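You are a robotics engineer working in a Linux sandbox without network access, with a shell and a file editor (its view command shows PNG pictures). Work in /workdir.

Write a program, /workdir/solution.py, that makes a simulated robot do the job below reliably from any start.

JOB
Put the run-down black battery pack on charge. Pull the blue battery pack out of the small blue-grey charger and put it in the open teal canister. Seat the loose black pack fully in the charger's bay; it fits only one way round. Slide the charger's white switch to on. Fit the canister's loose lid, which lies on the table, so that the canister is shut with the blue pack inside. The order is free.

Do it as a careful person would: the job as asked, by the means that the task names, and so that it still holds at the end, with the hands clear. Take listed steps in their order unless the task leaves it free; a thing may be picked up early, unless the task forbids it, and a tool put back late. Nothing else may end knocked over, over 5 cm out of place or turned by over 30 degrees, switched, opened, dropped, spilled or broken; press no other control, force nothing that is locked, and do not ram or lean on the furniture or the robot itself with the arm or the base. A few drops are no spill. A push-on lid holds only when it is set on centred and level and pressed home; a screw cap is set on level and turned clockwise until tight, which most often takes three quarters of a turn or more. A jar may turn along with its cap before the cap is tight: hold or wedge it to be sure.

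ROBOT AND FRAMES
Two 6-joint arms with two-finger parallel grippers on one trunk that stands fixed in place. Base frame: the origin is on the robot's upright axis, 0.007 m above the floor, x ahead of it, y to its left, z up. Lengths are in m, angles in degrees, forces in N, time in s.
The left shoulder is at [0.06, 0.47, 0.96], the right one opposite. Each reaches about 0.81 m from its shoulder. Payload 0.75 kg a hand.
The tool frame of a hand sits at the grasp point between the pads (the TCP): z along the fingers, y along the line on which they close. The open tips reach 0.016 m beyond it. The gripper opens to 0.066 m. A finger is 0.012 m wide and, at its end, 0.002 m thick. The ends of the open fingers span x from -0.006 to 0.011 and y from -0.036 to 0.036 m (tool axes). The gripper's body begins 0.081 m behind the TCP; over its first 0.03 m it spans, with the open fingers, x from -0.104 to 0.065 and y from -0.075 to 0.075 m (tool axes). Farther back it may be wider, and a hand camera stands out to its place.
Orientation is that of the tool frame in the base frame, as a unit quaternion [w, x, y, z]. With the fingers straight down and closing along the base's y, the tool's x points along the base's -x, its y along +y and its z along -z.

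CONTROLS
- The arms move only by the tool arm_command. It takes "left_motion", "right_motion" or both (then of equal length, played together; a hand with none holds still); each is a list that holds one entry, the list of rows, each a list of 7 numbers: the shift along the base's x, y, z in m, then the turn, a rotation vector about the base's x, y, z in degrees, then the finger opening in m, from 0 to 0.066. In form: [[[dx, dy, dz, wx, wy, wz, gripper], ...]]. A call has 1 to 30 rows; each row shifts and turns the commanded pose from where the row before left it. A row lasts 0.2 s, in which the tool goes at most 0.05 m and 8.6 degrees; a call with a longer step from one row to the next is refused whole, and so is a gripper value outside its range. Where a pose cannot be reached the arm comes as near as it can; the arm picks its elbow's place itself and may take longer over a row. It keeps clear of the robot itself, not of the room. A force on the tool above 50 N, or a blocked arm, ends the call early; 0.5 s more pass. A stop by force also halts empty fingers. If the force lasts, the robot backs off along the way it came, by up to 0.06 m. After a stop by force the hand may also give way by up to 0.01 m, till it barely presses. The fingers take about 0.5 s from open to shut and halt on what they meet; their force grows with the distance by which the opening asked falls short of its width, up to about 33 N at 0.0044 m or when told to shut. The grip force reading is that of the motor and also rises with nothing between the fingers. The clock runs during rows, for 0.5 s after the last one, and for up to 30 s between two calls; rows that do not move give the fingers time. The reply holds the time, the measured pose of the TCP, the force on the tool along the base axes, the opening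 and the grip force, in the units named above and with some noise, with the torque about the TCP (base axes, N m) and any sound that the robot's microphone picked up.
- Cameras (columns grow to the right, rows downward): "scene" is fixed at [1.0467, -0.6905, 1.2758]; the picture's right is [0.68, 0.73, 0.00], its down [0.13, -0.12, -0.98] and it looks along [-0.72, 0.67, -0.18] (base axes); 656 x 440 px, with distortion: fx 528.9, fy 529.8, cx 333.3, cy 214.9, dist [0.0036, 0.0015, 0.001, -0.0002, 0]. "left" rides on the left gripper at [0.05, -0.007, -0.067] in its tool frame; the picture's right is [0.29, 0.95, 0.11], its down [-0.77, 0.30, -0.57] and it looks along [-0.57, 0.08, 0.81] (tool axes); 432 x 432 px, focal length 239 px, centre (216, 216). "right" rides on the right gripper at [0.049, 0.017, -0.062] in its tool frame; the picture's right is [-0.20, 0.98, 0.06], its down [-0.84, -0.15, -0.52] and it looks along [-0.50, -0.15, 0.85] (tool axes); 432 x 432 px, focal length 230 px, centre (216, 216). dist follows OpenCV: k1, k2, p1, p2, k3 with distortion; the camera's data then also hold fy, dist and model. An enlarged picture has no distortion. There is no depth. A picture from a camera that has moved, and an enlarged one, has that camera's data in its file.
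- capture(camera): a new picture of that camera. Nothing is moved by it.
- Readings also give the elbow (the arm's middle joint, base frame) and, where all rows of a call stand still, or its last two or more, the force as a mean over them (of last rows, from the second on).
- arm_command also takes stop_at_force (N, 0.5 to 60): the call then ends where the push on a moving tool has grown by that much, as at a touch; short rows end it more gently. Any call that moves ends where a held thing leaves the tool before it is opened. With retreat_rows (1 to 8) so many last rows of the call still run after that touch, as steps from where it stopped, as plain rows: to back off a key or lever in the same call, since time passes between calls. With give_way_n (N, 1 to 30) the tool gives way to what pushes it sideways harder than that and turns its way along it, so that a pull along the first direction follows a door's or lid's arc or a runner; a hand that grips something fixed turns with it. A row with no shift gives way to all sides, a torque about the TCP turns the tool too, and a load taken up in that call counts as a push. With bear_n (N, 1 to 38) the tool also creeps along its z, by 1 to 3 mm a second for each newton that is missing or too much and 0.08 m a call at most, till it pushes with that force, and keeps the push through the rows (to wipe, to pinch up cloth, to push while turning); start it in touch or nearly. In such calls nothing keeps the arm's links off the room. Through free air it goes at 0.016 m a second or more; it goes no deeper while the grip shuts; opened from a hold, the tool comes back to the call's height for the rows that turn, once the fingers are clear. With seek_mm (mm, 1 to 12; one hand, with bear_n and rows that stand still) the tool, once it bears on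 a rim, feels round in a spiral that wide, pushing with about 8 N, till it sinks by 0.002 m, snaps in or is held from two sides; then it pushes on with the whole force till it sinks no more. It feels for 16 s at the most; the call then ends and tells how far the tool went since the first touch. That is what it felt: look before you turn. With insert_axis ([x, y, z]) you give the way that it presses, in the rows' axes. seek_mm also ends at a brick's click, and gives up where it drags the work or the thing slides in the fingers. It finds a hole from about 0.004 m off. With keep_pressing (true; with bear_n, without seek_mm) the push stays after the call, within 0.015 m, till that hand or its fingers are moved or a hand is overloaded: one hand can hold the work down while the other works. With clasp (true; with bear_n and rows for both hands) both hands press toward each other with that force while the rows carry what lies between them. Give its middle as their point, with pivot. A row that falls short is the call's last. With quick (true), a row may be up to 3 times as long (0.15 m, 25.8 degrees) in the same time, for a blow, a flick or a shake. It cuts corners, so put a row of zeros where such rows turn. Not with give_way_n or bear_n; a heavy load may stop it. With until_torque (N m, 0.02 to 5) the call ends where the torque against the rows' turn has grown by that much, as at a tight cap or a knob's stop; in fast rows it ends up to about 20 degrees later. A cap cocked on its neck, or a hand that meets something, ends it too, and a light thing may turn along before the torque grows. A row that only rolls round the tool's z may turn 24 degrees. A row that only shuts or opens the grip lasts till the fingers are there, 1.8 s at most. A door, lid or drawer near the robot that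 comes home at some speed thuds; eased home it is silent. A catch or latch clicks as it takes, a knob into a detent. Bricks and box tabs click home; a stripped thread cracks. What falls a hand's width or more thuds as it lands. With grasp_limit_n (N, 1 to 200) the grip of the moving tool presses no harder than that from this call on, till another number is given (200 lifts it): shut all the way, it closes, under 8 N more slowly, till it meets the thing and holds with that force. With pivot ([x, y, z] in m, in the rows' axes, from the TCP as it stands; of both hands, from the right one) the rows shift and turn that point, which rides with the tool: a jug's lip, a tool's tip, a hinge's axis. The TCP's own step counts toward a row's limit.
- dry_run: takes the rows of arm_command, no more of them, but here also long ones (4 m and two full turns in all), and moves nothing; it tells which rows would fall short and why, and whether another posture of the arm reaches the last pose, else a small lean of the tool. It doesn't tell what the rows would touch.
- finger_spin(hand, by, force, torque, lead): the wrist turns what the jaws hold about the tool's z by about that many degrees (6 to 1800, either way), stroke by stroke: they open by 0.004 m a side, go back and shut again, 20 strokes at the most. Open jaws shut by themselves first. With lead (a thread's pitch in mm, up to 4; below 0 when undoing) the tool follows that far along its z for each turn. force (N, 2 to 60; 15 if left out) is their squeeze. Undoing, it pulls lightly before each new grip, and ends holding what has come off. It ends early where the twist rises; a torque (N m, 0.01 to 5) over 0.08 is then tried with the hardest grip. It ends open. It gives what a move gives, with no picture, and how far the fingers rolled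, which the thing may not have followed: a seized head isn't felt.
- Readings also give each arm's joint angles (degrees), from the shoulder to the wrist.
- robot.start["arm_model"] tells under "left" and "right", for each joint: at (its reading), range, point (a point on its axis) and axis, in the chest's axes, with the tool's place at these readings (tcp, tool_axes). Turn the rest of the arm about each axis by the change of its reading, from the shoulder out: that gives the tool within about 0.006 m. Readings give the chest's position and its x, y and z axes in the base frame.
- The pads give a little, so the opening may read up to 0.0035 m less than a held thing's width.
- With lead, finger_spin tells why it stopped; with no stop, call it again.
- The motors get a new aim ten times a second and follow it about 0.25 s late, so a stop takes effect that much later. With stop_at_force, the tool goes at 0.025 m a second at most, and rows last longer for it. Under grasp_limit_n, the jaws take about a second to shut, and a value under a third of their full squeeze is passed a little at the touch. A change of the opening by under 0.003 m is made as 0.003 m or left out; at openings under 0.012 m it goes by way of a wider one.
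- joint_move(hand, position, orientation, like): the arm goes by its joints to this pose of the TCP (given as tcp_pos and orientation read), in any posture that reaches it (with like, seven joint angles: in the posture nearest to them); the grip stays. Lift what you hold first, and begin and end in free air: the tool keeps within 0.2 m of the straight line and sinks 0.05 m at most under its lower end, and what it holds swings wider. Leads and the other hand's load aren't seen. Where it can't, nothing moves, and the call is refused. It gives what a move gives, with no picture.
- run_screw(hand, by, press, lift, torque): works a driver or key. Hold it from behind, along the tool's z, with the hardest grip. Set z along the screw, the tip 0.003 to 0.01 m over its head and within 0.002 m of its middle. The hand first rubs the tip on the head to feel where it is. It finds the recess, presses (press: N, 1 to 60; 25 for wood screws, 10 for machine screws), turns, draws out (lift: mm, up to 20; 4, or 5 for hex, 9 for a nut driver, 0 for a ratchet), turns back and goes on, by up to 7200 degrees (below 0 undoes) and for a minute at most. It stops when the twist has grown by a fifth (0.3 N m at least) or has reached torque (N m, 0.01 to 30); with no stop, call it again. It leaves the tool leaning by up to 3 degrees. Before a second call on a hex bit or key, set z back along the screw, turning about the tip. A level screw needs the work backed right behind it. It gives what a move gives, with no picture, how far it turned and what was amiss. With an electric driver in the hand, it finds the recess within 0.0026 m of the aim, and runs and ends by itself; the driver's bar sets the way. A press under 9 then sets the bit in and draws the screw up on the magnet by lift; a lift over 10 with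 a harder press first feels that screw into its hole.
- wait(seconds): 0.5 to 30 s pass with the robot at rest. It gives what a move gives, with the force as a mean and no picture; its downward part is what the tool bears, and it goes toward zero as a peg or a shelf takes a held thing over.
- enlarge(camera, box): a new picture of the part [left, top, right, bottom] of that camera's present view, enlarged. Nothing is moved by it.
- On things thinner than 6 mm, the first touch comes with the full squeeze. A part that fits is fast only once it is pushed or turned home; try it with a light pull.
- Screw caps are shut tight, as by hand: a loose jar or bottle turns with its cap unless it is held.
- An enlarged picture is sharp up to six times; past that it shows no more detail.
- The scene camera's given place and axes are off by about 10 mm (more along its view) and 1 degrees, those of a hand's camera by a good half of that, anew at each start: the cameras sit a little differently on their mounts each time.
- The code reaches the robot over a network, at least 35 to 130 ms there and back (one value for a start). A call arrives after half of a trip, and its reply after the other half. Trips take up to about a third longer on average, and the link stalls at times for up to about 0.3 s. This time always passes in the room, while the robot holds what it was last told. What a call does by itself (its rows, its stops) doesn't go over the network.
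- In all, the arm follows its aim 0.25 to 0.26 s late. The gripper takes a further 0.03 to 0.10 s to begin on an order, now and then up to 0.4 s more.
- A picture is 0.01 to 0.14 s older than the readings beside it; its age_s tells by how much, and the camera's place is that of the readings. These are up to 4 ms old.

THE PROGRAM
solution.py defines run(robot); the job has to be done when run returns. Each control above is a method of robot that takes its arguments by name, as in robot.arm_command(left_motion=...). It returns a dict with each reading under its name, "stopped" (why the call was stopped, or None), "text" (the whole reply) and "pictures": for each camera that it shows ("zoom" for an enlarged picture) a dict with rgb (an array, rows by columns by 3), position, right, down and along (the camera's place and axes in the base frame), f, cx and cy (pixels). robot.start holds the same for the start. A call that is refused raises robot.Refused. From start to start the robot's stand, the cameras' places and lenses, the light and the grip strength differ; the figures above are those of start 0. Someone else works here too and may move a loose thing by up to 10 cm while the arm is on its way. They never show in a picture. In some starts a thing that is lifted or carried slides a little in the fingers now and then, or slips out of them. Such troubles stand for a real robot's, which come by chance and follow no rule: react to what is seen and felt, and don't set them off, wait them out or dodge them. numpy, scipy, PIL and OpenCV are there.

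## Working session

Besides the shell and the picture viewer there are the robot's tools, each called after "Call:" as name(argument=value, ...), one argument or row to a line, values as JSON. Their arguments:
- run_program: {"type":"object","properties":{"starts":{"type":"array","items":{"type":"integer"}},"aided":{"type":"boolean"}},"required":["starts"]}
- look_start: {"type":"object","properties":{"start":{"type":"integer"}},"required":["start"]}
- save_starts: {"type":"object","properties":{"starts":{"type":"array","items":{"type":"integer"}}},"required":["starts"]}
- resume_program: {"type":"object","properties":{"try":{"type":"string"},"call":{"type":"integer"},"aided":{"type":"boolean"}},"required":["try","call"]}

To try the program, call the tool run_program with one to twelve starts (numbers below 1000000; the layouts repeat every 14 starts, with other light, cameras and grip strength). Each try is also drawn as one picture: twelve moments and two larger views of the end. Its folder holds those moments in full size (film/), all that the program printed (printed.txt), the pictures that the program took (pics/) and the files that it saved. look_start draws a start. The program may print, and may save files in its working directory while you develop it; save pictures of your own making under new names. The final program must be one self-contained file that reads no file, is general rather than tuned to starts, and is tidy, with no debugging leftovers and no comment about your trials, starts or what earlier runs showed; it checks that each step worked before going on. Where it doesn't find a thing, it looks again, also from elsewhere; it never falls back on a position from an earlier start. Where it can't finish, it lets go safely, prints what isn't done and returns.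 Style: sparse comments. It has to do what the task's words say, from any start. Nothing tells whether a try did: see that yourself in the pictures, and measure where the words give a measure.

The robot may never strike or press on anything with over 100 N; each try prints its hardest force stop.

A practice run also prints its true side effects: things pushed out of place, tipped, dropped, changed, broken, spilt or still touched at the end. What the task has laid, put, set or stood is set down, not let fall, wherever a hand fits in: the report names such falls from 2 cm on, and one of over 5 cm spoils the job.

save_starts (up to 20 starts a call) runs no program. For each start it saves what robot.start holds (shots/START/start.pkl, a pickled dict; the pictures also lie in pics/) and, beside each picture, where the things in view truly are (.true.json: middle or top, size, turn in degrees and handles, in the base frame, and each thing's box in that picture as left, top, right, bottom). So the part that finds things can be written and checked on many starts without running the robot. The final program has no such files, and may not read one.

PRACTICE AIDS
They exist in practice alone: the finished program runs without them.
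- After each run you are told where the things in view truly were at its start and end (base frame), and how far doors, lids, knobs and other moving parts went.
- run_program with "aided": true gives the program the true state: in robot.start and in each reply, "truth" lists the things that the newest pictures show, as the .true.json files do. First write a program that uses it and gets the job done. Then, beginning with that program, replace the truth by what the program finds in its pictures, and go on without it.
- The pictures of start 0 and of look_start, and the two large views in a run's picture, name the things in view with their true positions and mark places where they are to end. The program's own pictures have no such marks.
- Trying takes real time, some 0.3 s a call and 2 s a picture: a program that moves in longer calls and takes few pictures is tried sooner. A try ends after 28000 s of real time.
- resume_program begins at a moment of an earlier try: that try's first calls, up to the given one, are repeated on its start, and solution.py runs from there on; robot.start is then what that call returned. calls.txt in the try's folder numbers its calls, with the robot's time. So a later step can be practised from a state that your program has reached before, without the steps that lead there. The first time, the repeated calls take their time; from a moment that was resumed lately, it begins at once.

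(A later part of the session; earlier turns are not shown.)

```bash
cd /workdir && cat src/10_base.py src/20_fit.py src/30_hand.py
```

```text
"""Swaps the pack in the charger, switches the charger on and shuts the old pack in the canister."""
import contextlib
import copy
import itertools

import cv2
import numpy as np
from scipy.spatial.transform import Rotation

X, Y, Z = np.eye(3)
OPEN = 0.066
TIP = 0.016


class Trouble(Exception):
    """A step did not work."""


def unit(v):
    return v / (np.linalg.norm(v, axis=-1, keepdims=True) + 1e-12)


def turn(vector):
    return Rotation.from_rotvec(vector).as_matrix()


def about(axis, degrees):
    return turn(np.radians(degrees) * np.asarray(axis))


def rotvec(R):
    return Rotation.from_matrix(R).as_rotvec()


def swing(a, b):
    """The smallest rotation that takes direction a to direction b."""
    axis = np.cross(a, b)
    return turn(unit(axis) * np.arctan2(np.linalg.norm(axis), a @ b))


def wrap(degrees, period=360):
    return (degrees + period / 2) % period - period / 2


def heading(v):
    return np.degrees(np.arctan2(v[1], v[0]))


def angle(a, b):
    return np.degrees(np.arccos(np.clip(unit(a) @ unit(b), -1, 1)))


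class Pose:
    """A frame; calling it maps its own points to those of its parent."""

    def __init__(self, p=(0, 0, 0), R=np.eye(3)):
        self.p, self.R = np.array(p, float), np.array(R, float)

    def __call__(self, points):
        return np.asarray(points) @ self.R.T + self.p

    def __matmul__(self, other):
        return Pose(self(other.p), self.R @ other.R)

    def inv(self):
        return Pose(-self.R.T @ self.p, self.R.T)

    def shifted(self, d):
        return Pose(self.p + d, self.R)

    def turned(self, R, centre):
        return Pose(centre + R @ (self.p - centre), R @ self.R)

    def near(self, other, distance, degrees):
        return np.linalg.norm(self.p - other.p) < distance and np.linalg.norm(rotvec(self.R @ other.R.T)) < np.radians(degrees)

    @property
    def yaw(self):
        return heading(self.R[:, 1]) - 90

    @property
    def tilt(self):
        return angle(self.R[:, 2], Z)


# ---------------------------------------------------------------- pictures and edge fitting

class View:
    """A picture with its pinhole camera."""

    def __init__(self, picture):
        rgb = np.ascontiguousarray(picture["rgb"], dtype=np.uint8)
        self.f, self.c = picture["f"], np.array([picture["cx"], picture["cy"]]) - 0.5
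        if "dist" in picture:
            K = np.array([[self.f, 0, self.c[0]], [0, picture.get("fy", self.f), self.c[1]], [0, 0, 1]])
            flat = K.copy()
            flat[1, 1] = self.f
            rgb = cv2.undistort(rgb, K, np.array(picture["dist"], float), None, flat)
        axes = np.column_stack([picture[k] for k in ("right", "down", "along")])
        self.pose = Pose(picture["position"], Rotation.from_matrix(axes).as_matrix())
        self.rgb = rgb
        self.tone = cv2.GaussianBlur(np.sqrt(rgb.astype(np.float32) + 20) * 20, (0, 0), 0.7)
        self.hidden = np.zeros(rgb.shape[:2], np.uint8)

    def project(self, points):
        q = (np.asarray(points) - self.pose.p) @ self.pose.R
        return q[..., :2] / np.maximum(q[..., 2:], 1e-3) * self.f + self.c

    def rays(self, uv):
        q = (np.asarray(uv, float) - self.c) / self.f
        return np.concatenate([q, np.ones_like(q[..., :1])], -1) @ self.pose.R.T

    def at_height(self, uv, z):
        d = self.rays(uv)
        return self.pose.p + d * (z - self.pose.p[2]) / np.minimum(d[..., 2:], -1e-3)

    def shows(self, uv, border=3):
        h, w = self.hidden.shape
        u, v = np.clip(uv[..., 0], -1, w).astype(int), np.clip(uv[..., 1], -1, h).astype(int)
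        inside = (u >= border) & (u < w - border) & (v >= border) & (v < h - border)
        return inside & (self.hidden[np.clip(v, 0, h - 1), np.clip(u, 0, w - 1)] == 0)

    def outline(self, points, margin=0):
        mask = np.zeros_like(self.hidden)
        hull = cv2.convexHull(np.clip(self.project(points), -9000, 9000).round().astype(np.int32))
        cv2.fillConvexPoly(mask, hull, 1)
        if margin:
            cv2.polylines(mask, [hull], True, 1, 2 * margin)
        return mask


def sample(image, uv):
    flat = uv.reshape(-1, 2).astype(np.float32)
    grid = np.zeros((-(-len(flat) // 512) * 512, 2), np.float32)
    grid[:len(flat)] = np.clip(flat, -9000, 9000)
    out = cv2.remap(image, grid.reshape(-1, 512, 2), None, cv2.INTER_LINEAR, borderMode=cv2.BORDER_REPLICATE)
    return out.reshape(len(grid), -1)[:len(flat)].reshape(uv.shape[:-1] + image.shape[2:])


def edge_rows(points, tangents, weight):
    """Edges are rows of point, tangent and weight."""
    return np.column_stack([points, np.broadcast_to(tangents, points.shape), np.broadcast_to(weight, len(points))])


def line(a, b, n):
    return a + np.outer((np.arange(n) + 0.5) / n, np.subtract(b, a))


def outside(excess):
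    """Signed distance to a shape from how far points lie beyond each of its extents."""
    return np.linalg.norm(np.maximum(excess, 0), axis=1) + np.minimum(excess.max(1), 0)


class Box:
    """A box with rounded edges."""

    def __init__(self, low, high, radius, weight=1.0, crease=0.3, foot=0.5):
        self.mid, self.half = np.add(low, high) / 2, np.subtract(high, low) / 2
        self.radius, self.weight, self.crease, self.foot = radius, weight, crease, foot

    def corners(self):
        return self.mid + self.half * np.array(list(itertools.product((-1, 1), repeat=3)))

    def skin(self):
        grid = np.array(list(itertools.product(*(np.linspace(-1, 1, int(h / 0.006) + 2) for h in self.half))))
        return self.mid + self.half * grid[np.abs(grid).max(1) == 1]

    def gap(self, points):
        return outside(np.abs(points - self.mid) - self.half)

    def edges(self, eye):
        rows, core, axes = [], self.half - self.radius, np.eye(3)
        for k, si, sj in itertools.product(range(3), (-1, 1), (-1, 1)):
            i, j = (k + 1) % 3, (k + 2) % 3
            ni, nj = si * axes[i], sj * axes[j]
            centre = self.mid + ni * core[i] + nj * core[j]
            reach = np.linalg.norm(eye - centre)
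            facing = sorted(((eye - centre) @ n - self.radius) / reach for n in (ni, nj))
            if facing[1] <= 0 or 0 < facing[0] < 0.12:
                continue
            if facing[0] > 0:
                out, weight = unit(ni + nj), self.crease
            else:
                out = unit(np.cross(axes[k], eye - centre))
                out, weight = out * np.sign(out @ (ni + nj)), self.foot if (ni + nj)[2] < 0 else 1.0
            span = axes[k] * (core[k] - 0.0005)
            count = int(np.clip(core[k] / 0.0012, 4, 24))
            rows.append(edge_rows(line(centre - span, centre + span, count) + out * self.radius,
                                  axes[k], weight * self.weight))
        return np.vstack(rows) if rows else np.zeros((0, 7))

    def hides(self, eye, points):
        d = points - eye + 1e-9
        half = self.half + 0.0004
        a, b = (self.mid - half - eye) / d, (self.mid + half - eye) / d
        enter, leave = np.minimum(a, b).max(1), np.maximum(a, b).min(1)
        return (enter < leave) & (enter < 0.985)


class Round:
    """An upright convex solid of revolution, given as (radius, height) pairs and seen from above."""

    def __init__(self, profile, weight=1.0, count=72):
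        self.r, self.z = np.array(profile).T
        phi = np.linspace(0, 2 * np.pi, count, endpoint=False)
        self.out, self.weight = np.column_stack([np.cos(phi), np.sin(phi), 0 * phi]), weight

    def ring(self, r, z):
        return self.out * np.reshape(r, (-1, 1)) + Z * np.reshape(z, (-1, 1))

    def corners(self):
        return np.vstack([self.ring(r, z) for r, z in zip(self.r, self.z)])

    skin = corners

    def gap(self, points):
        away = np.linalg.norm(points[:, :2], axis=1)
        return outside(np.column_stack([away - self.r.max(), points[:, 2] - self.z[-1]]))

    def edges(self, eye):
        k = np.argmax(np.arctan2(self.r - (self.out @ eye)[:, None], eye[2] - self.z), 1)
        return edge_rows(self.ring(self.r[k], self.z[k]), np.cross(Z, self.out), self.weight)

    def hides(self, eye, points):
        t = (self.z[:, None] - eye[2]) / (points[:, 2] - eye[2] + 1e-9)
        crossing = eye[:2] + t[..., None] * (points - eye)[:, :2]
        return ((t > 0) & (t < 0.985) & (np.linalg.norm(crossing, axis=2) < self.r[:, None] + 0.001)).any(0)


class Tube(Round):
    """An open cylinder: its rim, and the foot and flanks where they show."""

    def gap(self, points):
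        away = np.linalg.norm(points[:, :2], axis=1)
        return outside(np.column_stack([np.abs(away - self.r[-1]) - 0.001, points[:, 2] - self.z[-1]]))

    def edges(self, eye):
        r, height, away = self.r[-1], self.z[-1], np.linalg.norm(eye[:2])
        tangents = np.cross(Z, self.out)
        rows = [edge_rows(self.ring(r, height), tangents, 1.0),
                edge_rows(self.ring(r, 0.002), tangents, 1.0)[self.out @ eye > r + 0.01]]
        if away > r + 0.02:
            for side in (-1, 1):
                foot = about(Z, heading(eye) + side * np.degrees(np.arccos(r / away))) @ X * r
                rows.append(edge_rows(line(foot + 0.005 * Z, foot + 0.85 * height * Z, 20), Z, 1.0))
        return np.vstack(rows)


class Model:
    """A rigid thing made of parts that hide each other."""

    def __init__(self, *parts):
        self.parts = parts

    def corners(self):
        return np.vstack([part.corners() for part in self.parts])

    def skin(self):
        return np.vstack([part.skin() for part in self.parts])

    def gap(self, points):
        return min(part.gap(points).min() for part in self.parts)

    def edges(self, eye):
        rows = []
        for part in self.parts:
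            e = part.edges(eye)
            for other in self.parts:
                if other is not part and len(e):
                    e = e[~other.hides(eye, e[:, :3])]
            rows.append(e[e[:, 6] > 0])
        return np.vstack(rows)


def match_edges(view, model, pose, reach):
    """For each visible model edge point: its place, its normal in the picture, the offset to the seen edge, weights."""
    e = model.edges(pose.inv()(view.pose.p))
    e = e[view.shows(view.project(pose(e[:, :3])))]
    if not len(e):
        return np.zeros((0, 3)), np.zeros((0, 2)), np.zeros(0), np.zeros(0), np.zeros(0)
    points = pose(e[:, :3])
    uv = view.project(points)
    along = unit(view.project(pose(e[:, :3] + 1e-4 * e[:, 3:6])) - uv)
    normal = along[:, ::-1] * [1, -1]
    steps = np.arange(-reach - 1, reach + 1.01, 0.5)
    grid = uv[:, None] + steps[:, None] * normal[:, None]
    profile = np.mean([sample(view.tone, grid + k * along[:, None]) for k in (-2, -1, 0, 1, 2)], 0)
    slope = np.linalg.norm(profile[:, 2:] - profile[:, :-2], axis=2)
    left, mid, right = slope[:, :-2], slope[:, 1:-1], slope[:, 2:]
    steps = steps[2:-2]
    peaks = np.where((mid >= left) & (mid > right), mid, 0)
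    best = np.arange(len(e)), np.argmax(np.sqrt(peaks) * np.exp(-0.7 * (steps / reach) ** 2), 1)
    bend = np.minimum(left[best] - 2 * mid[best] + right[best], -1e-6)
    offset = steps[best[1]] + np.clip(0.25 * (left[best] - right[best]) / bend, -0.25, 0.25)
    return points, normal, offset, e[:, 6], np.clip((peaks[best] - 1.5) / 5, 0, 1)


def fit(views, model, start, slack, first=None, pivot=(0, 0, 0), capture=6):
    """Moves the model onto the pictures' edges.

    slack: how far the start may be off at the model's point `pivot`, in m along and in degrees about the axes.
    capture: how many pixels away edges are looked for.
    The result carries its `model`, the `count` of visible edges, the share of them that was found (`score`)
    and the covariance (`spread`).
    """
    views = views if isinstance(views, list) else [views]
    prior = np.diag(1 / np.r_[slack[:3], np.radians(slack[3:])] ** 2)
    pose = first or start
    for reach in (r for r in (30, 20, 12, 6, 4, 3, 2, 2, 1.5) if r <= capture):
        rows = []
        for view in views:
            points, normal, offset, weight, strength = match_edges(view, model, pose, reach)
            q = (points - view.pose.p) @ view.pose.R
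            inward = -(normal * q[:, :2]).sum(1) / q[:, 2]
            g = (np.column_stack([normal, inward]) * view.f / q[:, 2:]) @ view.pose.R.T
            rows.append(np.column_stack([g, np.cross(points - pose(pivot), g), offset, weight * strength]))
        rows = np.vstack(rows)
        J, offset, weight = rows[:, :6], rows[:, 6], rows[:, 7]
        drift = np.r_[pose(pivot) - start(pivot), rotvec(pose.R @ start.R.T)]
        step = np.zeros(6)
        for scale in reach * np.array([1, 0.6, 0.4, 0.3, 0.3]):
            w = weight / (1 + ((offset - J @ step) / scale) ** 2) ** 2 / reach ** 2
            spread = np.linalg.inv(J.T @ (J * w[:, None]) + prior)
            step = spread @ (J.T @ (w * offset) - prior @ drift)
        pose = pose.turned(turn(step[3:]), pose(pivot)).shifted(step[:3])
    found = total = 0
    for view in views:
        _, _, offset, weight, strength = match_edges(view, model, pose, 2.5)
        found += (weight * strength * np.exp(-0.5 * offset ** 2)).sum()
        total += weight.sum()
    pose.model, pose.count, pose.score, pose.spread = model, total, found / max(total, 1), spread
    return pose


def polish(views, model, start, slack, first=None, tries=12, enough=0.88):
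    """The best of several fits, each begun a little off the best so far."""
    best, rng = fit(views, model, start, slack, first), np.random.default_rng(0)
    middle = model.corners().mean(0)
    for _ in range(tries):
        if best.score > enough:
            break
        off = rng.normal(size=6) * np.minimum(slack, [0.002, 0.002, 0.004, 3, 3, 2])
        first = best.turned(turn(np.radians(off[3:])), best(middle)).shifted(off[:3])
        best = max(best, fit(views, model, start, slack, first), key=lambda f: f.score)
    return best


def edge_field(tone):
    """Saturated edge strength as a vector at twice the gradient's angle."""
    dx, dy = (cv2.Sobel(tone, cv2.CV_32F, *order) / 8 for order in ((1, 0), (0, 1)))
    energy = (dx * dx + dy * dy).sum(2)
    return np.dstack([(dx * dx - dy * dy).sum(2), 2 * (dx * dy).sum(2)]) / (energy + 60)[..., None]


def search(view, model, centre, level, radius, yaws, keep=3):
    """Likely level poses of a model round `centre`, from a template of its edges `level` above its origin."""
    z = centre[2] + level
    height = view.pose.p[2] - z
    if height < 0.02:
        return []
    cell = max(1.5 * np.linalg.norm(view.pose.p - [centre[0], centre[1], z]) / view.f, radius / 170)
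    templates = []
    for yaw in yaws:
        pose = Pose(centre, about(Z, yaw))
        e = model.edges(pose.inv()(view.pose.p))
        e = e[np.abs(e[:, 2] - level) < max(0.009, 2 * cell * height / radius)]
        a, b = (view.at_height(view.project(pose(e[:, :3] + k * e[:, 3:6])), z) for k in (0, 1e-4))
        templates.append(((a - centre)[:, :2] / cell, 2 * np.arctan2((a - b)[:, 0], (b - a)[:, 1]), e[:, 6]))
< truncated lines 369-404 >
...6, 0.02), (0.065, -0.025, 0.029, 0.005, 0.026)]

    def __init__(self, opening):
        self.tip = np.array([0, opening / 2, -TIP])

    def edges(self, eye):
        rows = []
        for side, (start, way, length) in itertools.product((-1, 1), self.LINES):
            a, d = (self.tip + start) * [1, side, -1], np.multiply(way, [1, side, -1])
            rows.append(edge_rows(line(a + 0.001 * d, a + (length - 0.001) * d, 20 if length > 0.02 else 8), unit(d), 1.0))
        return np.vstack(rows)

    def pieces(self):
        for side, pair in itertools.product((-1, 1), zip(self.SECTIONS, self.SECTIONS[1:])):
            yield (self.tip + [(x, y, s[0]) for s in pair for x in s[1:3] for y in s[3:]]) * [1, side, -1]


def locate_fingers(views, opening):
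    """Where the fingers truly are in the tool frame as it is read; the views are given in that frame."""
    fingers = Fingers(opening)
    e = fingers.edges(None)[::3]
    field = cv2.GaussianBlur(sum(edge_field(view.tone) for view in views), (0, 0), 2)
    axis = np.arange(-0.012, 0.0121, 0.001)
    shifts = np.array(list(itertools.product(axis, axis, 1.5 * axis))) @ views[0].pose.R.T
    d = views[0].project(e[:, :3] + 1e-4 * e[:, 3:6]) - views[0].project(e[:, :3])
    phase = 2 * np.arctan2(-d[:, 0], d[:, 1])
    seen = sample(field, views[0].project(shifts[:, None] + e[:, :3]))
    score = seen[..., 0] @ np.cos(phase) + seen[..., 1] @ np.sin(phase)
    fits = []
    for _ in range(4):
        shift = shifts[score.argmax()]
        fits.append(fit(views, fingers, Pose(shift), [0.005] * 3 + [0.5] * 3))
        score[np.linalg.norm(shifts - shift, axis=1) < 0.003] = -1
    return max(fits, key=lambda f: f.score)


def hand_points(opening):
    """Points all over the hand, in the tool frame."""
    fingers = [piece[:4] + s * (piece[4:] - piece[:4]) for piece in Fingers(opening).pieces() for s in np.linspace(0, 1, 7)]
    return np.vstack([HAND_BODY, *fingers])


def by_tips(point, R):
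    """The tool pose that puts the middle between the fingertips at a point."""
    return Pose(point - R @ [0.0014, 0, TIP], R)


def by_toes(point, R):
    """The same for the fingertips' lower corners."""
    return Pose(point - R @ [-0.0036, 0, TIP], R)


def attitude(azimuth, lean, bank=0):
    """Fingers pointing down and out toward `azimuth`, the camera on their upper side."""
    return about(Z, azimuth) @ about(X, bank) @ about(Y, -lean) @ np.diag([1.0, -1, -1])


class Arm:
    """An arm whose joints sag, stick and read a little off; it learns all three as it works."""

    # how far the command has to lead a joint that turns backward, and one that turns forward
    LEAD = np.radians([[-0.15, -2.8, -0.8, -0.14, -0.45, -0.12], [0.15, -0.3, 0.1, 0.14, 0.1, 0.12]])
    JITTER = np.radians([0.08, 0.17, 0.33, 0.18, 0.28, 0.2])
    STIFFNESS = np.array([100, 265, 310, 105, 115, 10])  # N m / rad
    LEAST_BEND = np.radians(22)

    def __init__(self, robot, side):
        self.robot, self.side = robot, side
        model = robot.start["arm_model"][side]
        chest = Pose(robot.start["chest position"], np.transpose(robot.start["chest axes"]))
        self.joints = [i for i, (low, high) in enumerate(model["range"]) if high > low]
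        self.zero = np.radians(model["at"])[self.joints]
        self.limits = np.radians(model["range"])[self.joints] + np.radians([4, -4])
        self.limits[2, 0] = self.LEAST_BEND
        self.points = chest(model["point"])[self.joints]
        self.axes = unit(np.array(model["axis"])[self.joints]) @ chest.R.T
        self.skews = np.array([np.cross(np.eye(3), axis) for axis in self.axes])
        self.tool = chest @ Pose(model["tcp"], Rotation.from_matrix(np.transpose(model["tool_axes"])).as_matrix())
        self.shoulder, self.outward = self.points[1], np.sign(self.points[1, 1])
        self.offsets = np.zeros(9)  # of the six joint readings, then of the camera's turn on its mount
        self.span = np.linalg.norm(self.wrist(self.chain(self.limits[:, 0])[0]))
        self.lead, self.doubt = self.LEAD.copy(), np.array([self.JITTER, self.JITTER]) ** 2
        self.way = np.zeros(6, int)
        self.asked, self.pressing, self.adrift = OPEN, 0, True
        self.mount, self.mount_score = Pose(), 0
        self.heard = ""
        self.take(robot.start)
        self.home = self.aim = self.q
        self.finger_views = [self.in_tool_frame(robot.start["pictures"][side])]
        self.on_tool = self.finger_views[0].pose

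    def take(self, reply):
        w, x, y, z = reply[f"{self.side}_orientation"]
        self.read = Pose(reply[f"{self.side}_tcp_pos"], Rotation.from_quat([x, y, z, w]).as_matrix())
        self.q = self.solve(self.read, np.radians(reply[f"{self.side}_joint angles"])[self.joints], true=False)
        self.force = np.array(reply[f"{self.side}_contact_force"])
        self.opening = reply[f"{self.side}_opening"]
        self.listen(reply)

    def listen(self, reply):
        self.heard += "".join(text for text in reply["text"].split("\n") if text.startswith("heard"))

    @property
    def snapped(self):
        """Whether something has snapped in and not popped out again."""
        return self.heard.rfind("snap") > self.heard.rfind("pop")

    def chain(self, q, true=True):
        """The tool's pose, true or as read, its Jacobian and the joints' places."""
        R, t, axes, points = np.eye(3), np.zeros(3), [], []
        for axis, point, K, a in zip(self.axes, self.points, self.skews, q - self.zero + true * self.offsets[:6]):
            axes.append(R @ axis)
            points.append(R @ point + t)
            R = R @ (np.eye(3) + np.sin(a) * K + (1 - np.cos(a)) * K @ K)
            t = points[-1] - R @ point
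        tool, axes, points = Pose(t, R) @ self.tool, np.array(axes), np.array(points)
        return tool, np.hstack([np.cross(axes, tool.p - points), axes]).T, points

    @property
    def pose(self):
        return self.chain(self.q)[0]

    def solve(self, target, q, true=True):
        q = q.copy()
        for _ in range(30):
            tool, J, _ = self.chain(q, true)
            error = np.r_[target.p - tool.p, rotvec(target.R @ tool.R.T)]
            if np.abs(error).max() < 1e-5:
                break
            step = np.linalg.solve(J.T @ J + 1e-5 * np.eye(6), J.T @ error)
            q += step * min(1, 0.4 / np.abs(step).max())
            q[2] = max(q[2], 0.1)
        return q

    def wrist(self, pose):
        return pose.p - pose.R[:, 2] * np.linalg.norm(self.tool.p - self.points[4]) - self.shoulder

    def spare(self, pose):
        return self.span - np.linalg.norm(self.wrist(pose))

    def posture(self, target):
        """Joint angles for a pose, with the elbow up and the wrist bent down, or None."""
        if self.spare(target) < 0:
            return None
        bearing = heading(self.wrist(target)) - heading(self.points[4] - self.shoulder)
        seed = np.r_[self.zero[0] + np.radians(bearing) * self.axes[0, 2], np.radians([20, 70, 0, 70, 0])]
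        tool, J, _ = self.chain(seed)
        rest = target.R @ (swing(tool.R[:, 2], target.R[:, 2]) @ tool.R).T
        seed[5] = rotvec(rest) @ target.R[:, 2] * np.sign(J[3:, 5] @ tool.R[:, 2])
        q = self.solve(target, seed)
        q[5] = np.radians(wrap(np.degrees(q[5])))
        allowed = np.all((q > self.limits[:, 0]) & (q < self.limits[:, 1]))
        return q if allowed and np.linalg.norm(self.chain(q)[0].p - target.p) < 0.001 else None

    def reaches(self, target):
        return self.posture(target) is not None

    def raised(self, pose, height):
        """The pose that much higher, drawn back as far as the arm's length demands."""
        x, y, z = self.wrist(pose)
        excess = np.hypot(x, y) - np.sqrt(max((self.span - 0.001) ** 2 - (z + height) ** 2, 0.01))
        return pose.shifted(height * Z - max(excess, 0) * unit(np.array([x, y, 0])))

    def straight(self, target, step, q=None):
        q = self.q if q is None else q
        start = self.chain(q)[0]
        shift, spin = target.p - start.p, rotvec(target.R @ start.R.T)
        n = int(max(np.linalg.norm(shift) / step, np.linalg.norm(spin) / min(0.1, step * 12))) + 1
        path = []
        for s in np.arange(1, n + 1) / n:
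            q = self.solve(Pose(start.p + s * shift, turn(s * spin) @ start.R), q)
            path.append(q)
        return path

    def sweep(self, a, b):
        """A path on which all joints turn together, easing in and out."""
        n = int(np.max(np.abs(b - a) / np.radians([2.2, 2.2, 4, 6, 6, 6]))) + 2
        return [a + (b - a) * s * s * (3 - 2 * s) for s in np.arange(1, n + 1) / n]

    def command(self, aims, openings, rest=1):
        """Takes the commanded pose through joint aims; False if the arm stopped short."""
        aims = np.array([self.aim, *aims])
        aims[1:] = np.clip(aims[1:], self.limits[:, 0] - np.radians([3, 3, 6, 3, 3, 3]), self.limits[:, 1] + np.radians(3))
        poses, rows = [self.chain(q, true=False)[0] for q in aims], []
        for a, b, opening in zip(poses, poses[1:], openings):
            shift, spin = b.p - a.p, np.degrees(rotvec(b.R @ a.R.T))
            n = int(max(np.linalg.norm(shift) / 0.048, np.linalg.norm(spin) / 8.3)) + 1
            rows += [np.r_[shift / n, spin / n, opening].tolist()] * n
        self.asked = float(openings[-1])
        rows += [[0.0] * 6 + [self.asked]] * rest
        for i in range(0, len(rows), 30):
            reply = self.robot.arm_command(**{f"{self.side}_motion": [rows[i:i + 30]]})
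            self.take(reply)
            if reply["stopped"] or "out of reach" in reply["text"]:
                self.aim, self.pressing, self.adrift = self.q, 0, True
                return False
        self.aim = aims[-1]
        return True

    def anchor(self):
        """Rows are relative and a stop loses track of the commanded pose; a joint move in free air sets it anew."""
        aim, like = self.q + self.LEAD.mean(0), np.zeros(7)
        like[self.joints] = np.degrees(aim)
        pose = self.chain(aim, true=False)[0]
        try:
            reply = self.robot.joint_move(hand=self.side, position=pose.p.tolist(), like=like.tolist(),
                                          orientation=np.roll(Rotation.from_matrix(pose.R).as_quat(), 1).tolist())
        except self.robot.Refused:
            return
        self.take(reply)
        self.aim, self.adrift = aim, bool(reply["stopped"])

    def give(self, q, force):
        return -force * self.chain(q)[1][2] / self.STIFFNESS

    def follow(self, path, opening=None, press=None):
        """Runs a joint path, leading each joint by its sag and friction.

        With `press` the hand is taken to be in touch, and bears down with that many newtons by the path's end.
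        """
        start, turned, aims = self.q, self.q, []
        for q, force in zip(path, np.linspace(self.pressing, press or 0, len(path) + 1)[1:]):
            moving = np.abs(q - turned) > 0.4 * self.JITTER
            self.way, turned = np.where(moving, q > turned, self.way), np.where(moving, q, turned)
            aims.append(q + self.way.choose(self.lead) + self.give(q, force))
        self.pressing = press or 0
        if not self.command(aims, np.linspace(self.asked, self.asked if opening is None else opening, len(path) + 1)[1:]):
            raise Trouble("the arm was stopped")
        self.doubt += (self.JITTER * (0.15 + 1.5 * np.linalg.norm((self.q - start)[1:5]))) ** 2
        if press is None and not self.adrift:
            for j in np.flatnonzero(turned != start):
                self.learn((self.way[j], j), self.aim[j] - self.q[j], self.JITTER[j])

    def learn(self, slot, lead, jitter):
        spread = self.doubt[slot] + jitter ** 2
        gain, most = self.doubt[slot] / spread, 3 * np.sqrt(spread)
        self.lead[slot] += gain * np.clip(lead - self.lead[slot], -most, most)
        self.doubt[slot] *= 1 - gain

    def move(self, target, step=0.008, **how):
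        self.follow(self.straight(target, step), **how)

    def settle(self, target, within=0.0015, tries=4):
        for attempt in range(tries):
            self.move(target)
            miss = np.linalg.norm((self.pose.p - target.p) * [1, 1, 0.6])
            if miss < within and np.linalg.norm(rotvec(target.R @ self.pose.R.T)) < 15 * within:
                break
            if attempt and miss > 0.008:
                raise Trouble("something is in the hand's way")

    def touch_down(self, height):
        """Lowers the hand till it rests on something, which it should with the tool at about that height."""
        start = self.pose
        for beyond in (0.001, 0.004, 0.007, 0.01):
            before = self.pose.p[2]
            self.move(start.shifted(min(height - beyond - start.p[2], -0.003) * Z), 0.003, press=0)
            if self.pose.p[2] > height - beyond + 0.004 or (beyond > 0.001 and self.pose.p[2] > before - 0.0012):
                break

    def bear(self, force, q=None):
        """Bears down from the middle of the joints' friction, which then keeps the hand from sliding."""
        q = self.q if q is None else q
        forces = np.linspace(self.pressing, force, int(abs(force - self.pressing) / 5) + 2)[1:]
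        self.pressing = force
        if not self.command([q + self.lead.mean(0) + self.give(q, f) for f in forces], [self.asked] * len(forces)):
            raise Trouble("the arm was stopped")

    def lift(self, height):
        if self.pressing:
            self.bear(0)
        target = self.raised(self.pose, height)
        for _ in range(2):
            if self.pose.p[2] < target.p[2] - 0.007:
                self.move(target, 0.004)

    def grip(self, opening):
        self.command([self.aim], [opening])

    def in_tool_frame(self, picture):
        view = View(picture)
        view.pose = self.read.inv() @ view.pose
        return view

    def look(self):
        reply = self.robot.capture(camera=self.side)
        self.listen(reply)
        view = self.in_tool_frame(reply["pictures"][self.side])
        if self.opening > OPEN - 0.001 and (len(self.finger_views) < 4 or self.mount_score < 0.6):
            self.finger_views.append(copy.copy(view))
            fingers = locate_fingers(self.finger_views[-4:], self.opening)
            self.mount, self.mount_score = fingers.inv(), fingers.score
        self.on_tool = view.pose = self.mount @ view.pose
        view.hidden = np.max([view.outline(piece, 4) for piece in Fingers(self.opening).pieces()], 0)
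        view.pose = self.camera
        return view

    @property
    def camera(self):
        return self.pose @ Pose(R=turn(self.offsets[6:])) @ self.on_tool

    def sensitivity(self, point):
        """How the seen pose of a thing at `point` changes with the offsets."""
        tool, J, points = self.chain(self.q)
        axes, points = np.vstack([J[3:].T, tool.R.T]), np.vstack([points, [tool.p] * 3])
        return np.hstack([np.cross(axes, point - points), axes]).T
```

```bash
cd /workdir && tail -25 src/20_fit.py && head -22 src/30_hand.py && cat src/40_things.py src/50_bench.py
```

```text
        pose = Pose(centre, about(Z, yaw))
        e = model.edges(pose.inv()(view.pose.p))
        e = e[np.abs(e[:, 2] - level) < max(0.009, 2 * cell * height / radius)]
        a, b = (view.at_height(view.project(pose(e[:, :3] + k * e[:, 3:6])), z) for k in (0, 1e-4))
        templates.append(((a - centre)[:, :2] / cell, 2 * np.arctan2((a - b)[:, 0], (b - a)[:, 1]), e[:, 6]))
    arm = int(min(max(np.abs(t[0]).max(initial=1) for t in templates), 250)) + 2
    reach = int(radius / cell) + 1
    axis = np.arange(-arm - reach, arm + reach + 1) * cell
    gx, gy = np.meshgrid(axis + centre[0], axis + centre[1])
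    uv = view.project(np.dstack([gx, gy, np.full_like(gx, z)]))
    field = edge_field(sample(view.tone, uv)) * view.shows(uv)[..., None]
    scores = []
    for spots, phase, weight in templates:
        kernel = np.zeros((2 * arm + 1, 2 * arm + 1, 2), np.float32)
        u, v = np.clip(spots.round().astype(int) + arm, 0, 2 * arm).T
        np.add.at(kernel, (v, u), np.column_stack([np.cos(phase), np.sin(phase)]) * weight[:, None])
        scores.append(cv2.matchTemplate(field.astype(np.float32), kernel, cv2.TM_CCORR) / max(weight.sum(), 1))
    best, which, found = np.max(scores, 0), np.argmax(scores, 0), []
    while len(found) < keep and best.max() > 0.12:
        v, u = np.unravel_index(best.argmax(), best.shape)
        found.append(Pose(centre + np.array([u - reach, v - reach, 0]) * cell, about(Z, yaws[which[v, u]])))
        cv2.circle(best, (int(u), int(v)), int(np.clip(radius / 6, 0.003, 0.012) / cell) + 1, 0, -1)
    return found


# ---------------------------------------------------------------- the arms

HAND_BODY = np.vstack([Box(low, high, 0).skin() for low, high in [
    ((-0.02, -0.075, -0.105), (0.02, 0.075, -0.081)), ((-0.035, -0.035, -0.23), (0.03, 0.035, -0.081)),
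    ((-0.104, -0.025, -0.135), (-0.04, 0.025, -0.09)), ((0.04, -0.025, -0.085), (0.066, 0.025, -0.056))]])


class Fingers:
    """The fingers' edges and volume in the tool frame."""

    # start (x, y from the pad, distance from the tip), direction, length
    LINES = [((0.0065, 0, 0), (0.208, 0.08, 1), 0.04), ((-0.0036, 0, 0), (-0.321, 0.08, 1), 0.05),
             ((0.0065, 0.0017, 0), (0.208, 0.415, 1), 0.033), ((-0.0036, 0, 0), (1, 0, 0), 0.01),
             ((0.0007, 0.0015, 0.0184), (0.214, 0.08, 1), 0.025), ((0.0007, 0.0015, 0.0184), (-0.33, 0.08, 1), 0.03)]
    # distance from the tip, x from and to, y from and to
    SECTIONS = [(0, -0.0036, 0.0065, 0, 0.002), (0.045, -0.018, 0.016, 0.0036, 0.02), (0.065, -0.025, 0.029, 0.005, 0.026)]

    def __init__(self, opening):
        self.tip = np.array([0, opening / 2, -TIP])

    def edges(self, eye):
        rows = []
# ---------------------------------------------------------------- the things

PACK_SIZE = np.array([0.024, 0.046, 0.03])
BAY = np.array([0.02, 0, 0.0337])  # foot of a seated pack in the charger's frame, whose x points to its rear
DECK, COLLAR = 0.0297, 0.0377
SWITCH_OFF, SWITCH_TRAVEL = np.array([-0.028, -0.012, 0.037]), 0.014
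CAN_RADIUS, CAN_HEIGHT, CAN_FLOOR = 0.053, 0.135, 0.004
LID_RADIUS, SKIRT, DOME, KNOB, LID_HEIGHT = 0.0555, 0.015, 0.024, 0.039, 0.044


def has_colour_of(name, pixels):
    """Whether enough of the pixels that glare has not washed out are of this thing's colour."""
    red, green, blue = pixels = pixels.reshape(-1, 3).T + 8.0
    tinted = (green > 1.2 * red) & (blue > 1.15 * red)
    if name == "blue pack":
        tinted &= (blue > 1.35 * red) & (blue > np.minimum(1.05 * green, 258))
    elif name == "black pack":
        tinted = pixels.max(0) > 1.45 * pixels.min(0)
    share = (tinted.sum() + 3) / ((tinted | (blue < 258)).sum() + 10)
    return share < 0.35 if name == "black pack" else share > 0.25 or name in ("canister", "charger")


def gold_share(pixels):
    red, green, blue = pixels.reshape(-1, 3).T + 8.0
    return np.mean((red > 1.5 * blue) & (green > 1.25 * blue))


def pack_box(foot=(0, 0, 0), size=PACK_SIZE, **weights):
    return Box(foot - size * [0.5, 0.5, 0], foot + size * [0.5, 0.5, 1], 0.002, **weights)


def switch_box(slid=0.0, **weights):
    middle, half = SWITCH_OFF - slid * Y, np.array([0.008, 0.007, 0.007])
    return Box(middle - half, middle + half, 0.002, **weights)


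def charger_model(*more):
    return Model(Box([-0.05, -0.05, 0], [0.05, 0.05, DECK], 0.0035),
                 Box([0.0045, -0.0267, DECK - 0.001], [0.0355, 0.0267, COLLAR], 0.001, weight=0.5), *more)


class Pack(Model):
    """A battery pack as it lies: its size and the direction of its top in a level frame."""

    def __init__(self, size=PACK_SIZE, top=Z):
        super().__init__(pack_box(size=size))
        self.size, self.top, self.middle = size, top, size * Z / 2

    def face(self, normal):
        a, b = np.eye(3)[np.abs(normal) < 0.5]
        u, v = np.meshgrid(*[np.linspace(-0.65, 0.65, 9)] * 2)
        return self.middle + (normal + u[..., None] * a + v[..., None] * b) * self.size / 2

    def as_seen(self, view, pose):
        """The same pack with its top where the picture says: opposite the gold contacts."""
        facing = unit(pose.inv()(view.pose.p) - self.middle) @ self.top
        normal = self.top * np.sign(facing)
        uv = view.project(pose(self.face(normal)))
        if abs(facing) < 0.35 or not view.shows(uv).all():
            return self
        return Pack(self.size, -normal if gold_share(sample(view.rgb, uv)) > 0.04 else normal)

    def tipped(self, side):
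        """The pack turned so that this side comes up, and its new frame in the old one."""
        R = swing(Z, side).round()
        pack = Pack(np.abs(self.size @ R), self.top @ R)
        return pack, Pose(self.middle - R @ pack.middle, R)


LIES = [Pack(), Pack().tipped(X)[0], Pack().tipped(Y)[0]]
CANISTER = Model(Tube([(CAN_RADIUS - 0.0005, 0), (CAN_RADIUS - 0.0005, CAN_HEIGHT)]))
LID = Model(Round([(LID_RADIUS, 0.0005), (LID_RADIUS, SKIRT - 0.002), (0.053, 0.0165), (0.03, DOME)]),
            Round([(0.008, 0.034), (0.0107, 0.037), (0.0107, 0.041), (0.008, LID_HEIGHT)], count=24))


class Table:
    """Where things stand, estimated in one Kalman filter with the table's height and the arms' offsets."""

    def __init__(self, arms, names):
        self.slots = {arm: np.arange(9) + 9 * i + 1 for i, arm in enumerate(arms)}
        self.slots.update({name: np.arange(4) + 4 * i + 19 for i, name in enumerate(names)})  # x, y, yaw, size error
        offsets = np.radians([0.5, 1, 1, 2.2, 2, 2, 0.4, 0.4, 0.4])
        self.doubt = np.diag(np.r_[1, offsets, offsets, np.tile([0, 0, 0, 0.012], len(names))] ** 2)
        self.state = np.zeros(len(self.doubt))
        for i, arm in enumerate(arms):
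            arm.offsets = self.state[9 * i + 1:9 * i + 10]
        self.known, self.perched = set(), {}

    @property
    def height(self):
        return self.state[0]

    def __getitem__(self, name):
        x, y, yaw, _ = self.state[self.slots[name]]
        return self.perched.get(name) or Pose([x, y, self.height], turn(yaw * Z))

    def put(self, name, pose, perched=False):
        """Notes a thing's rough place; a perched one lies on another thing or leans against it."""
        slots = self.slots[name][:3]
        self.state[slots] = *pose.p[:2], np.radians(pose.yaw)
        self.doubt[slots, slots] += np.array([0.1, 0.1, 1]) ** 2
        self.perched[name] = pose if perched else None
        self.known.add(name)

    def see(self, arm, name, pose):
        """Takes in a sighting; False if it cannot be right."""
        own, mine, eye = self.slots[name], self.slots[arm], arm.camera.p
        H = np.zeros((6, len(self.state)))
        H[:, mine] = arm.sensitivity(pose.p)
        H[[0, 1, 5, 2], [*own[:3], 0]] = -1
        H[:3, own[3]] = eye - pose.p
        tilt, spin = 0.3 if name == "charger" else 2.5, 1e4 if name in ("canister", "lid") else 0.3
        noise = 0.5 * pose.spread + np.diag(np.r_[[0.0004] * 3, np.radians([tilt, tilt, spin])] ** 2)
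        state, doubt = self.state.copy(), self.doubt.copy()
        for moved in ((False, True) if name in self.known else (True,)):
            if moved:
                state[own[:3]] = *pose.p[:2], np.radians(pose.yaw)
                doubt[own[:3], own[:3]] += np.array([0.1, 0.1, 1]) ** 2
            x, y, yaw, size = state[own]
            error = np.r_[eye + (np.array([x, y, state[0]]) - eye) * (1 + size) - pose.p,
                          rotvec(swing(pose.R[:, 2], Z))[:2], np.radians(wrap(np.degrees(yaw) - pose.yaw))]
            weight = np.linalg.inv(H @ doubt @ H.T + noise)
            self.surprise = error @ weight @ error
            if self.surprise < (40 if moved else 20):
                gain = doubt @ H.T @ weight
                self.state[:], self.doubt = state + gain @ error, doubt - gain @ H @ doubt
                self.perched[name] = None
                self.known.add(name)
                return True
        return False

    def drift(self, arm):
        mine = self.slots[arm]
        self.doubt[mine, mine] += np.radians([0.03, 0.04, 0.06, 0.1, 0.1, 0.1, 0.02, 0.02, 0.02]) ** 2


# ---------------------------------------------------------------- seeing things and getting about

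class Bench:
    """Keeps track of the things and moves the working arm among them."""

    SLACK = [0.01, 0.01, 0.01, 2.5, 2.5, 5]

    def __init__(self, robot):
        self.arms = [Arm(robot, side) for side in ("right", "left")]
        self.arm = min(self.arms, key=lambda arm: round(abs(arm.pose.p[1]), 2))
        self.models = {"canister": CANISTER, "charger": charger_model(pack_box(BAY), switch_box()),
                       "lid": LID, "blue pack": Pack(), "black pack": Pack()}
        self.table = Table(self.arms, self.models)
        self.held = self.grasp = self.view = None
        self.fallen = set()
        self.way_round = {}  # a pack looks alike from both sides, so its yaw is taken to be the one nearer to this

    def best_fit(self, view, name, guesses, slack, share=0.55):
        """The fit from these (model, pose) guesses that the picture bears out best, showing that share of its edges."""
        def merit(pose):
            model = pose.model
            if pose.count < share * model.edges(pose.inv()(view.pose.p))[:, 6].sum():
                return 0
            if not has_colour_of(name, view.rgb[view.outline(pose(model.corners())) > view.hidden]):
                return 0
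            if not isinstance(model, Pack):
                return pose.score
            grain = np.median(np.abs(np.diff(sample(view.tone, view.project(pose(model.face(Z)))).mean(2), 2, 0)))
            return pose.score - 0.03 * max(grain - 4, 0) - 0.04 * (model is not self.models[name])

        fits = sorted((fit(view, model, pose, slack) for model, pose in guesses), key=merit, reverse=True)
        fits = [polish(view, f.model, Pose(f.p, f.R if f.tilt > 8 else about(Z, f.yaw)), slack, f)
                for f in fits[:4] if merit(f) > 0.3]
        return max((f for f in fits if merit(f) > 0.7), key=merit, default=None)

    def guesses(self, view, name, heights, near=None):
        """Likely models and poses of a thing standing at one of these heights, near a place or all over the picture."""
        model, found = self.models[name], []
        models, level, yaws, turns, keep = [model], {"canister": CAN_HEIGHT, "lid": SKIRT / 2}.get(name), [0], [0], 2
        if name == "charger":
            level, yaws, turns = DECK, np.arange(-45, 45, 6), [0, 90, 180, 270]
        elif isinstance(model, Pack):
            yaws, keep = np.arange(-90, 90, 10), 6
            if near is not None or name in self.fallen:
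                models += [lie for lie in LIES if lie.size[2] != model.size[2]]
        for model, height in itertools.product(models, heights):
            centre = view.at_height(view.c * [1, 0.8] if near is None else view.project(near), height)
            radius = 0.85 * np.linalg.norm(centre - view.pose.p) if near is None else 0.035
            poses = search(view, model, centre, level or model.size[2], radius, yaws, keep)
            found += [(model, pose @ Pose(R=about(Z, yaw))) for pose in poses for yaw in turns]
        return found

    def track(self, view, name, wanted):
        """Fits a thing where it is known to be."""
        place, share = self.table[name], 0.55 if not wanted else 0.15 if name == "canister" else 0.3
        slack = self.SLACK[:3] + [15] * 3 if name in self.fallen else self.SLACK
        guesses = [(self.models[name], place)]
        if wanted:
            guesses += [(self.models[name], fit(view, self.models[name], place, [0.006, 0.006, 0.001, 0.3, 0.3, 3], capture=capture))
                        for capture in (12, 20)]
        pose = self.best_fit(view, name, guesses, slack, share)
        if wanted and pose and isinstance(pose.model, Pack) and pose.score < 0.92:
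            pose = self.best_fit(view, name, guesses + self.guesses(view, name, [place.p[2]], place.p), slack, share)
        return pose

    def hunt(self, view, name):
        """Searches the whole picture for a thing."""
        heights, slack = [self.table.height], self.SLACK
        if not self.table.known:
            heights, slack = view.pose.p[2] - np.geomspace(0.24, 0.48, 9), [0.02, 0.02, 0.02, 4, 4, 6]
        elif name in self.fallen:
            heights = self.table.height + np.array([0, DECK / 2, DECK, CAN_HEIGHT - SKIRT][:3 + (name == "lid")])
            slack = self.SLACK[:3] + [15] * 3
        return self.best_fit(view, name, self.guesses(view, name, heights), slack)

    def note(self, name, pose):
        """Takes in a sighting; False if it cannot be right."""
        table, model = self.table, pose.model
        if isinstance(model, Pack):
            if abs(wrap(pose.yaw - self.way_round.get(name, table["charger"].yaw))) > 90:
                pose.R = pose.R @ about(Z, 180)
            model = model.as_seen(self.view, pose)
        if name in self.fallen and (pose.tilt > 10 or pose.p[2] > table.height + 0.012):
            table.put(name, pose, perched=True)
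        elif not table.see(self.arm, name, pose):
            return False
        self.models[name] = model
        return True

    def regard_load(self):
        """Measures how the held thing sits in the fingers."""
        view, model, grasp = copy.copy(self.view), self.models[self.held], self.grasp
        view.pose = self.arm.pose.inv() @ view.pose
        slack, pivot = np.array([0.004, 0.0005, 0.004, 8, 8, 8]), KNOB * Z
        if model is not LID:
            slack, pivot, view.hidden = np.array([0.003, 0.001, 0.003, 2, 8, 2]), model.middle, 0 * view.hidden
        best, rng = fit(view, model, grasp, slack, pivot=pivot), np.random.default_rng(0)
        for scale, capture in itertools.product([0.4] * 5 + [1.3] * 40 + [0.4] * 10, (30, 6)):
            if best.score > 0.85:
                break
            base, off = best if scale < 1 else grasp, rng.normal(size=6) * slack * scale
            first = base.turned(turn(np.radians(off[3:])), base(pivot)).shifted(off[:3])
            best = max(best, fit(view, model, grasp, slack, first, pivot, capture), key=lambda f: f.score)
        if best.score > 0.55:
            self.grasp = best

    def look(self, *wanted):
        """Takes a picture, refreshes all known things in it and searches it for the wanted ones.

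        Gives the things seen, each with whether the sighting is a sure one.
        """
        arm, table, seen = self.arm, self.table, {}
        view = self.view = arm.look()
        table.drift(arm)
        if self.held:
            self.regard_load()
            view.hidden |= view.outline((arm.pose @ self.grasp)(self.models[self.held].corners()), 6)
        rest = copy.copy(view)
        for name, known in [(n, True) for n in self.models if n in table.known] + [(n, False) for n in wanted]:
            if name not in seen and name != self.held:
                part = view if name in self.fallen else rest
                pose = self.track(part, name, name in wanted) if known else self.hunt(part, name)
                if pose and self.note(name, pose):
                    seen[name] = known or pose.score > 0.87
                    rest.hidden = rest.hidden | view.outline(pose(pose.model.corners()), 1)
                    view.pose = rest.pose = arm.camera
        return seen

    def shown(self, points, hand):
        """The share of the points that would show past the fingers and their load from a hand pose."""
        view = copy.copy(self.view)
        view.pose = hand @ self.arm.on_tool
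        return view.shows(view.project(points), 15).mean()

    def look_at(self, point, name, aside):
        """Looks down at a point for a thing, from as near to above it as the arm gets."""
        arm, options = self.arm, []
        bearing = heading(point - arm.shoulder)
        for back, lean, more in itertools.product(np.arange(0, 0.3, 0.03), range(30, 61, 6), (0, 12)):
            R = attitude(bearing + (aside + more) * arm.outward, lean)
            eye = point - R @ [-0.085, 0, 0.33] - back * about(Z, bearing) @ X
            options.append(Pose(eye - R @ arm.on_tool.p, R))
        spot = next((pose for pose in options if self.room(pose) > 0.03 and arm.reaches(pose)), None)
        if spot is None:
            return {}
        self.travel(spot)
        return self.look(name)

    def find(self, name, near=None):
        """Looks for a thing from here, then round its last place, then all round the charger."""
        table, seen = self.table, self.look(name)
        charger = table["charger"].p
        near = (table[name].p if near is None else near) * [1, 1, 0] + table.height * Z
        wider = [charger + [x, y, 0] for x in (-0.2, -0.03, 0.14) for y in (-0.3, -0.1, 0.1, 0.3)]
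        places = [near, near - 0.1 * Y, near + 0.1 * Y, near, *sorted(wider, key=lambda p: np.linalg.norm(p - near))]
        for i, place in enumerate(places):
            if seen.get(name):
                break
            if i == 3 and name not in ("canister", "charger"):
                self.fallen.add(name)
            seen = self.look_at(place, name, 40 if i % 4 == 3 else 12)
            if name in seen and not seen[name]:
                seen = self.look_at(table[name].p, name, 26)
        if not seen.get(name):
            raise Trouble(f"cannot find the {name}")

    def survey(self):
        """Finds the charger from the height at which the hands start, then the other things round it."""
        table, arms = self.table, sorted(self.arms, key=lambda arm: arm is not self.arm)
        for (x, y), arm in itertools.product(((0.42, 0.2), (0.45, 0.45), (0.38, 0.03)), arms):
            point = np.array([x, y * arm.outward, arm.chain(arm.home)[0].p[2]])
            azimuth = heading(point - arm.shoulder) + 25 * arm.outward
            spot = next(filter(arm.reaches, (Pose(point, attitude(azimuth, lean)) for lean in range(38, 70, 6))), None)
            if spot:
                self.use(arm)
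                self.travel(spot)
                if self.look("charger"):
                    break
        else:
            raise Trouble("cannot find the charger")
        self.find("canister", near=table["charger"].p)
        for name, beside, ahead in (("lid", "canister", 0.15), ("black pack", "charger", -0.15)):
            with contextlib.suppress(Trouble):
                self.find(name, near=table[beside].p + ahead * X)

    def use(self, arm):
        if arm is not self.arm:
            self.park()
            self.arm = arm

    def park(self):
        arm = self.arm
        place = [arm.shoulder[0] + 0.26, arm.shoulder[1], arm.chain(arm.home)[0].p[2] + 0.03]
        self.travel(Pose(place, attitude(25 * arm.outward, 25)))

    def room(self, pose, opening=None, skip=(), load=None):
        """The least distance from the hand and its load to the table and the things on it."""
        points = hand_points(self.arm.opening if opening is None else opening)
        if load is None and self.held and self.held not in skip:
            load = self.grasp(self.models[self.held].skin())
        points = pose(points if load is None else np.vstack([points, load]))
        gaps = [self.models[name].gap(self.table[name].inv()(points)) for name in self.table.known if name not in skip]
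        return min([2 * (points[:, 2].min() - self.table.height), *gaps])

    def choose(self, options, skip=()):
        """Of poses listed best first, the first with ample room and reach, or else the one with most; None if none."""
        most, choice = 0.0, None
        for pose in options:
            room = min(self.room(pose, OPEN, skip), 0.003 + self.arm.spare(pose.shifted(0.012 * Z)))
            if room > most + 0.002 and self.arm.reaches(pose) and self.arm.reaches(self.arm.raised(pose, 0.05)):
                most, choice = room, pose
                choice.room = room
                if room > 0.014:
                    break
        return choice

    def approach(self, name, plan, height=0.045):
        """Hovers over the pose that `plan` gives, and plans anew till a look at the named thing changes nothing."""
        hover = None
        for _ in range(6):
            target = plan()
            if target is None:
                raise Trouble("there is no room for the hand")
            before, hover = hover, self.arm.raised(target, height)
            if not hover.near(self.arm.pose, 0.012, 8):
                self.travel(hover)
            if before and hover.near(before, 0.012, 8):
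                return target
            if name:
                self.find(name)
            else:
                self.look()
        raise Trouble("things keep moving")

    def travel(self, target):
        """Goes to a pose by the lowest way that keeps clear of everything."""
        arm = self.arm
        goal = arm.posture(target)
        if goal is None:
            raise Trouble("a place is out of reach")
        if arm.adrift:
            arm.anchor()
        ends, best = [(pose.p, self.room(pose)) for pose in (arm.pose, target)], (-np.inf, None)
        for first, last in sorted(itertools.product((0, 0.04, 0.09, 0.15, 0.22), repeat=2), key=sum):
            vias = [arm.solve(arm.raised(arm.chain(q)[0], rise), q).clip(*arm.limits.T)
                    for q, rise in ((arm.q, first), (goal, last)) if rise]
            path = [q for a, b in zip([arm.q, *vias], [*vias, goal]) for q in arm.sweep(a, b)]
            poses = [arm.chain(q)[0] for q in path]
            spare = min(self.room(pose) - min([0.03] + [room - 0.003 + 0.2 * np.linalg.norm(pose.p - p) for p, room in ends])
                        for pose in poses)
            best = max(best, (spare, path), key=lambda option: option[0])
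            if spare > 0:
                break
        if best[0] < -0.02:
            raise Trouble("the way is not clear")
        arm.follow(best[1])
```

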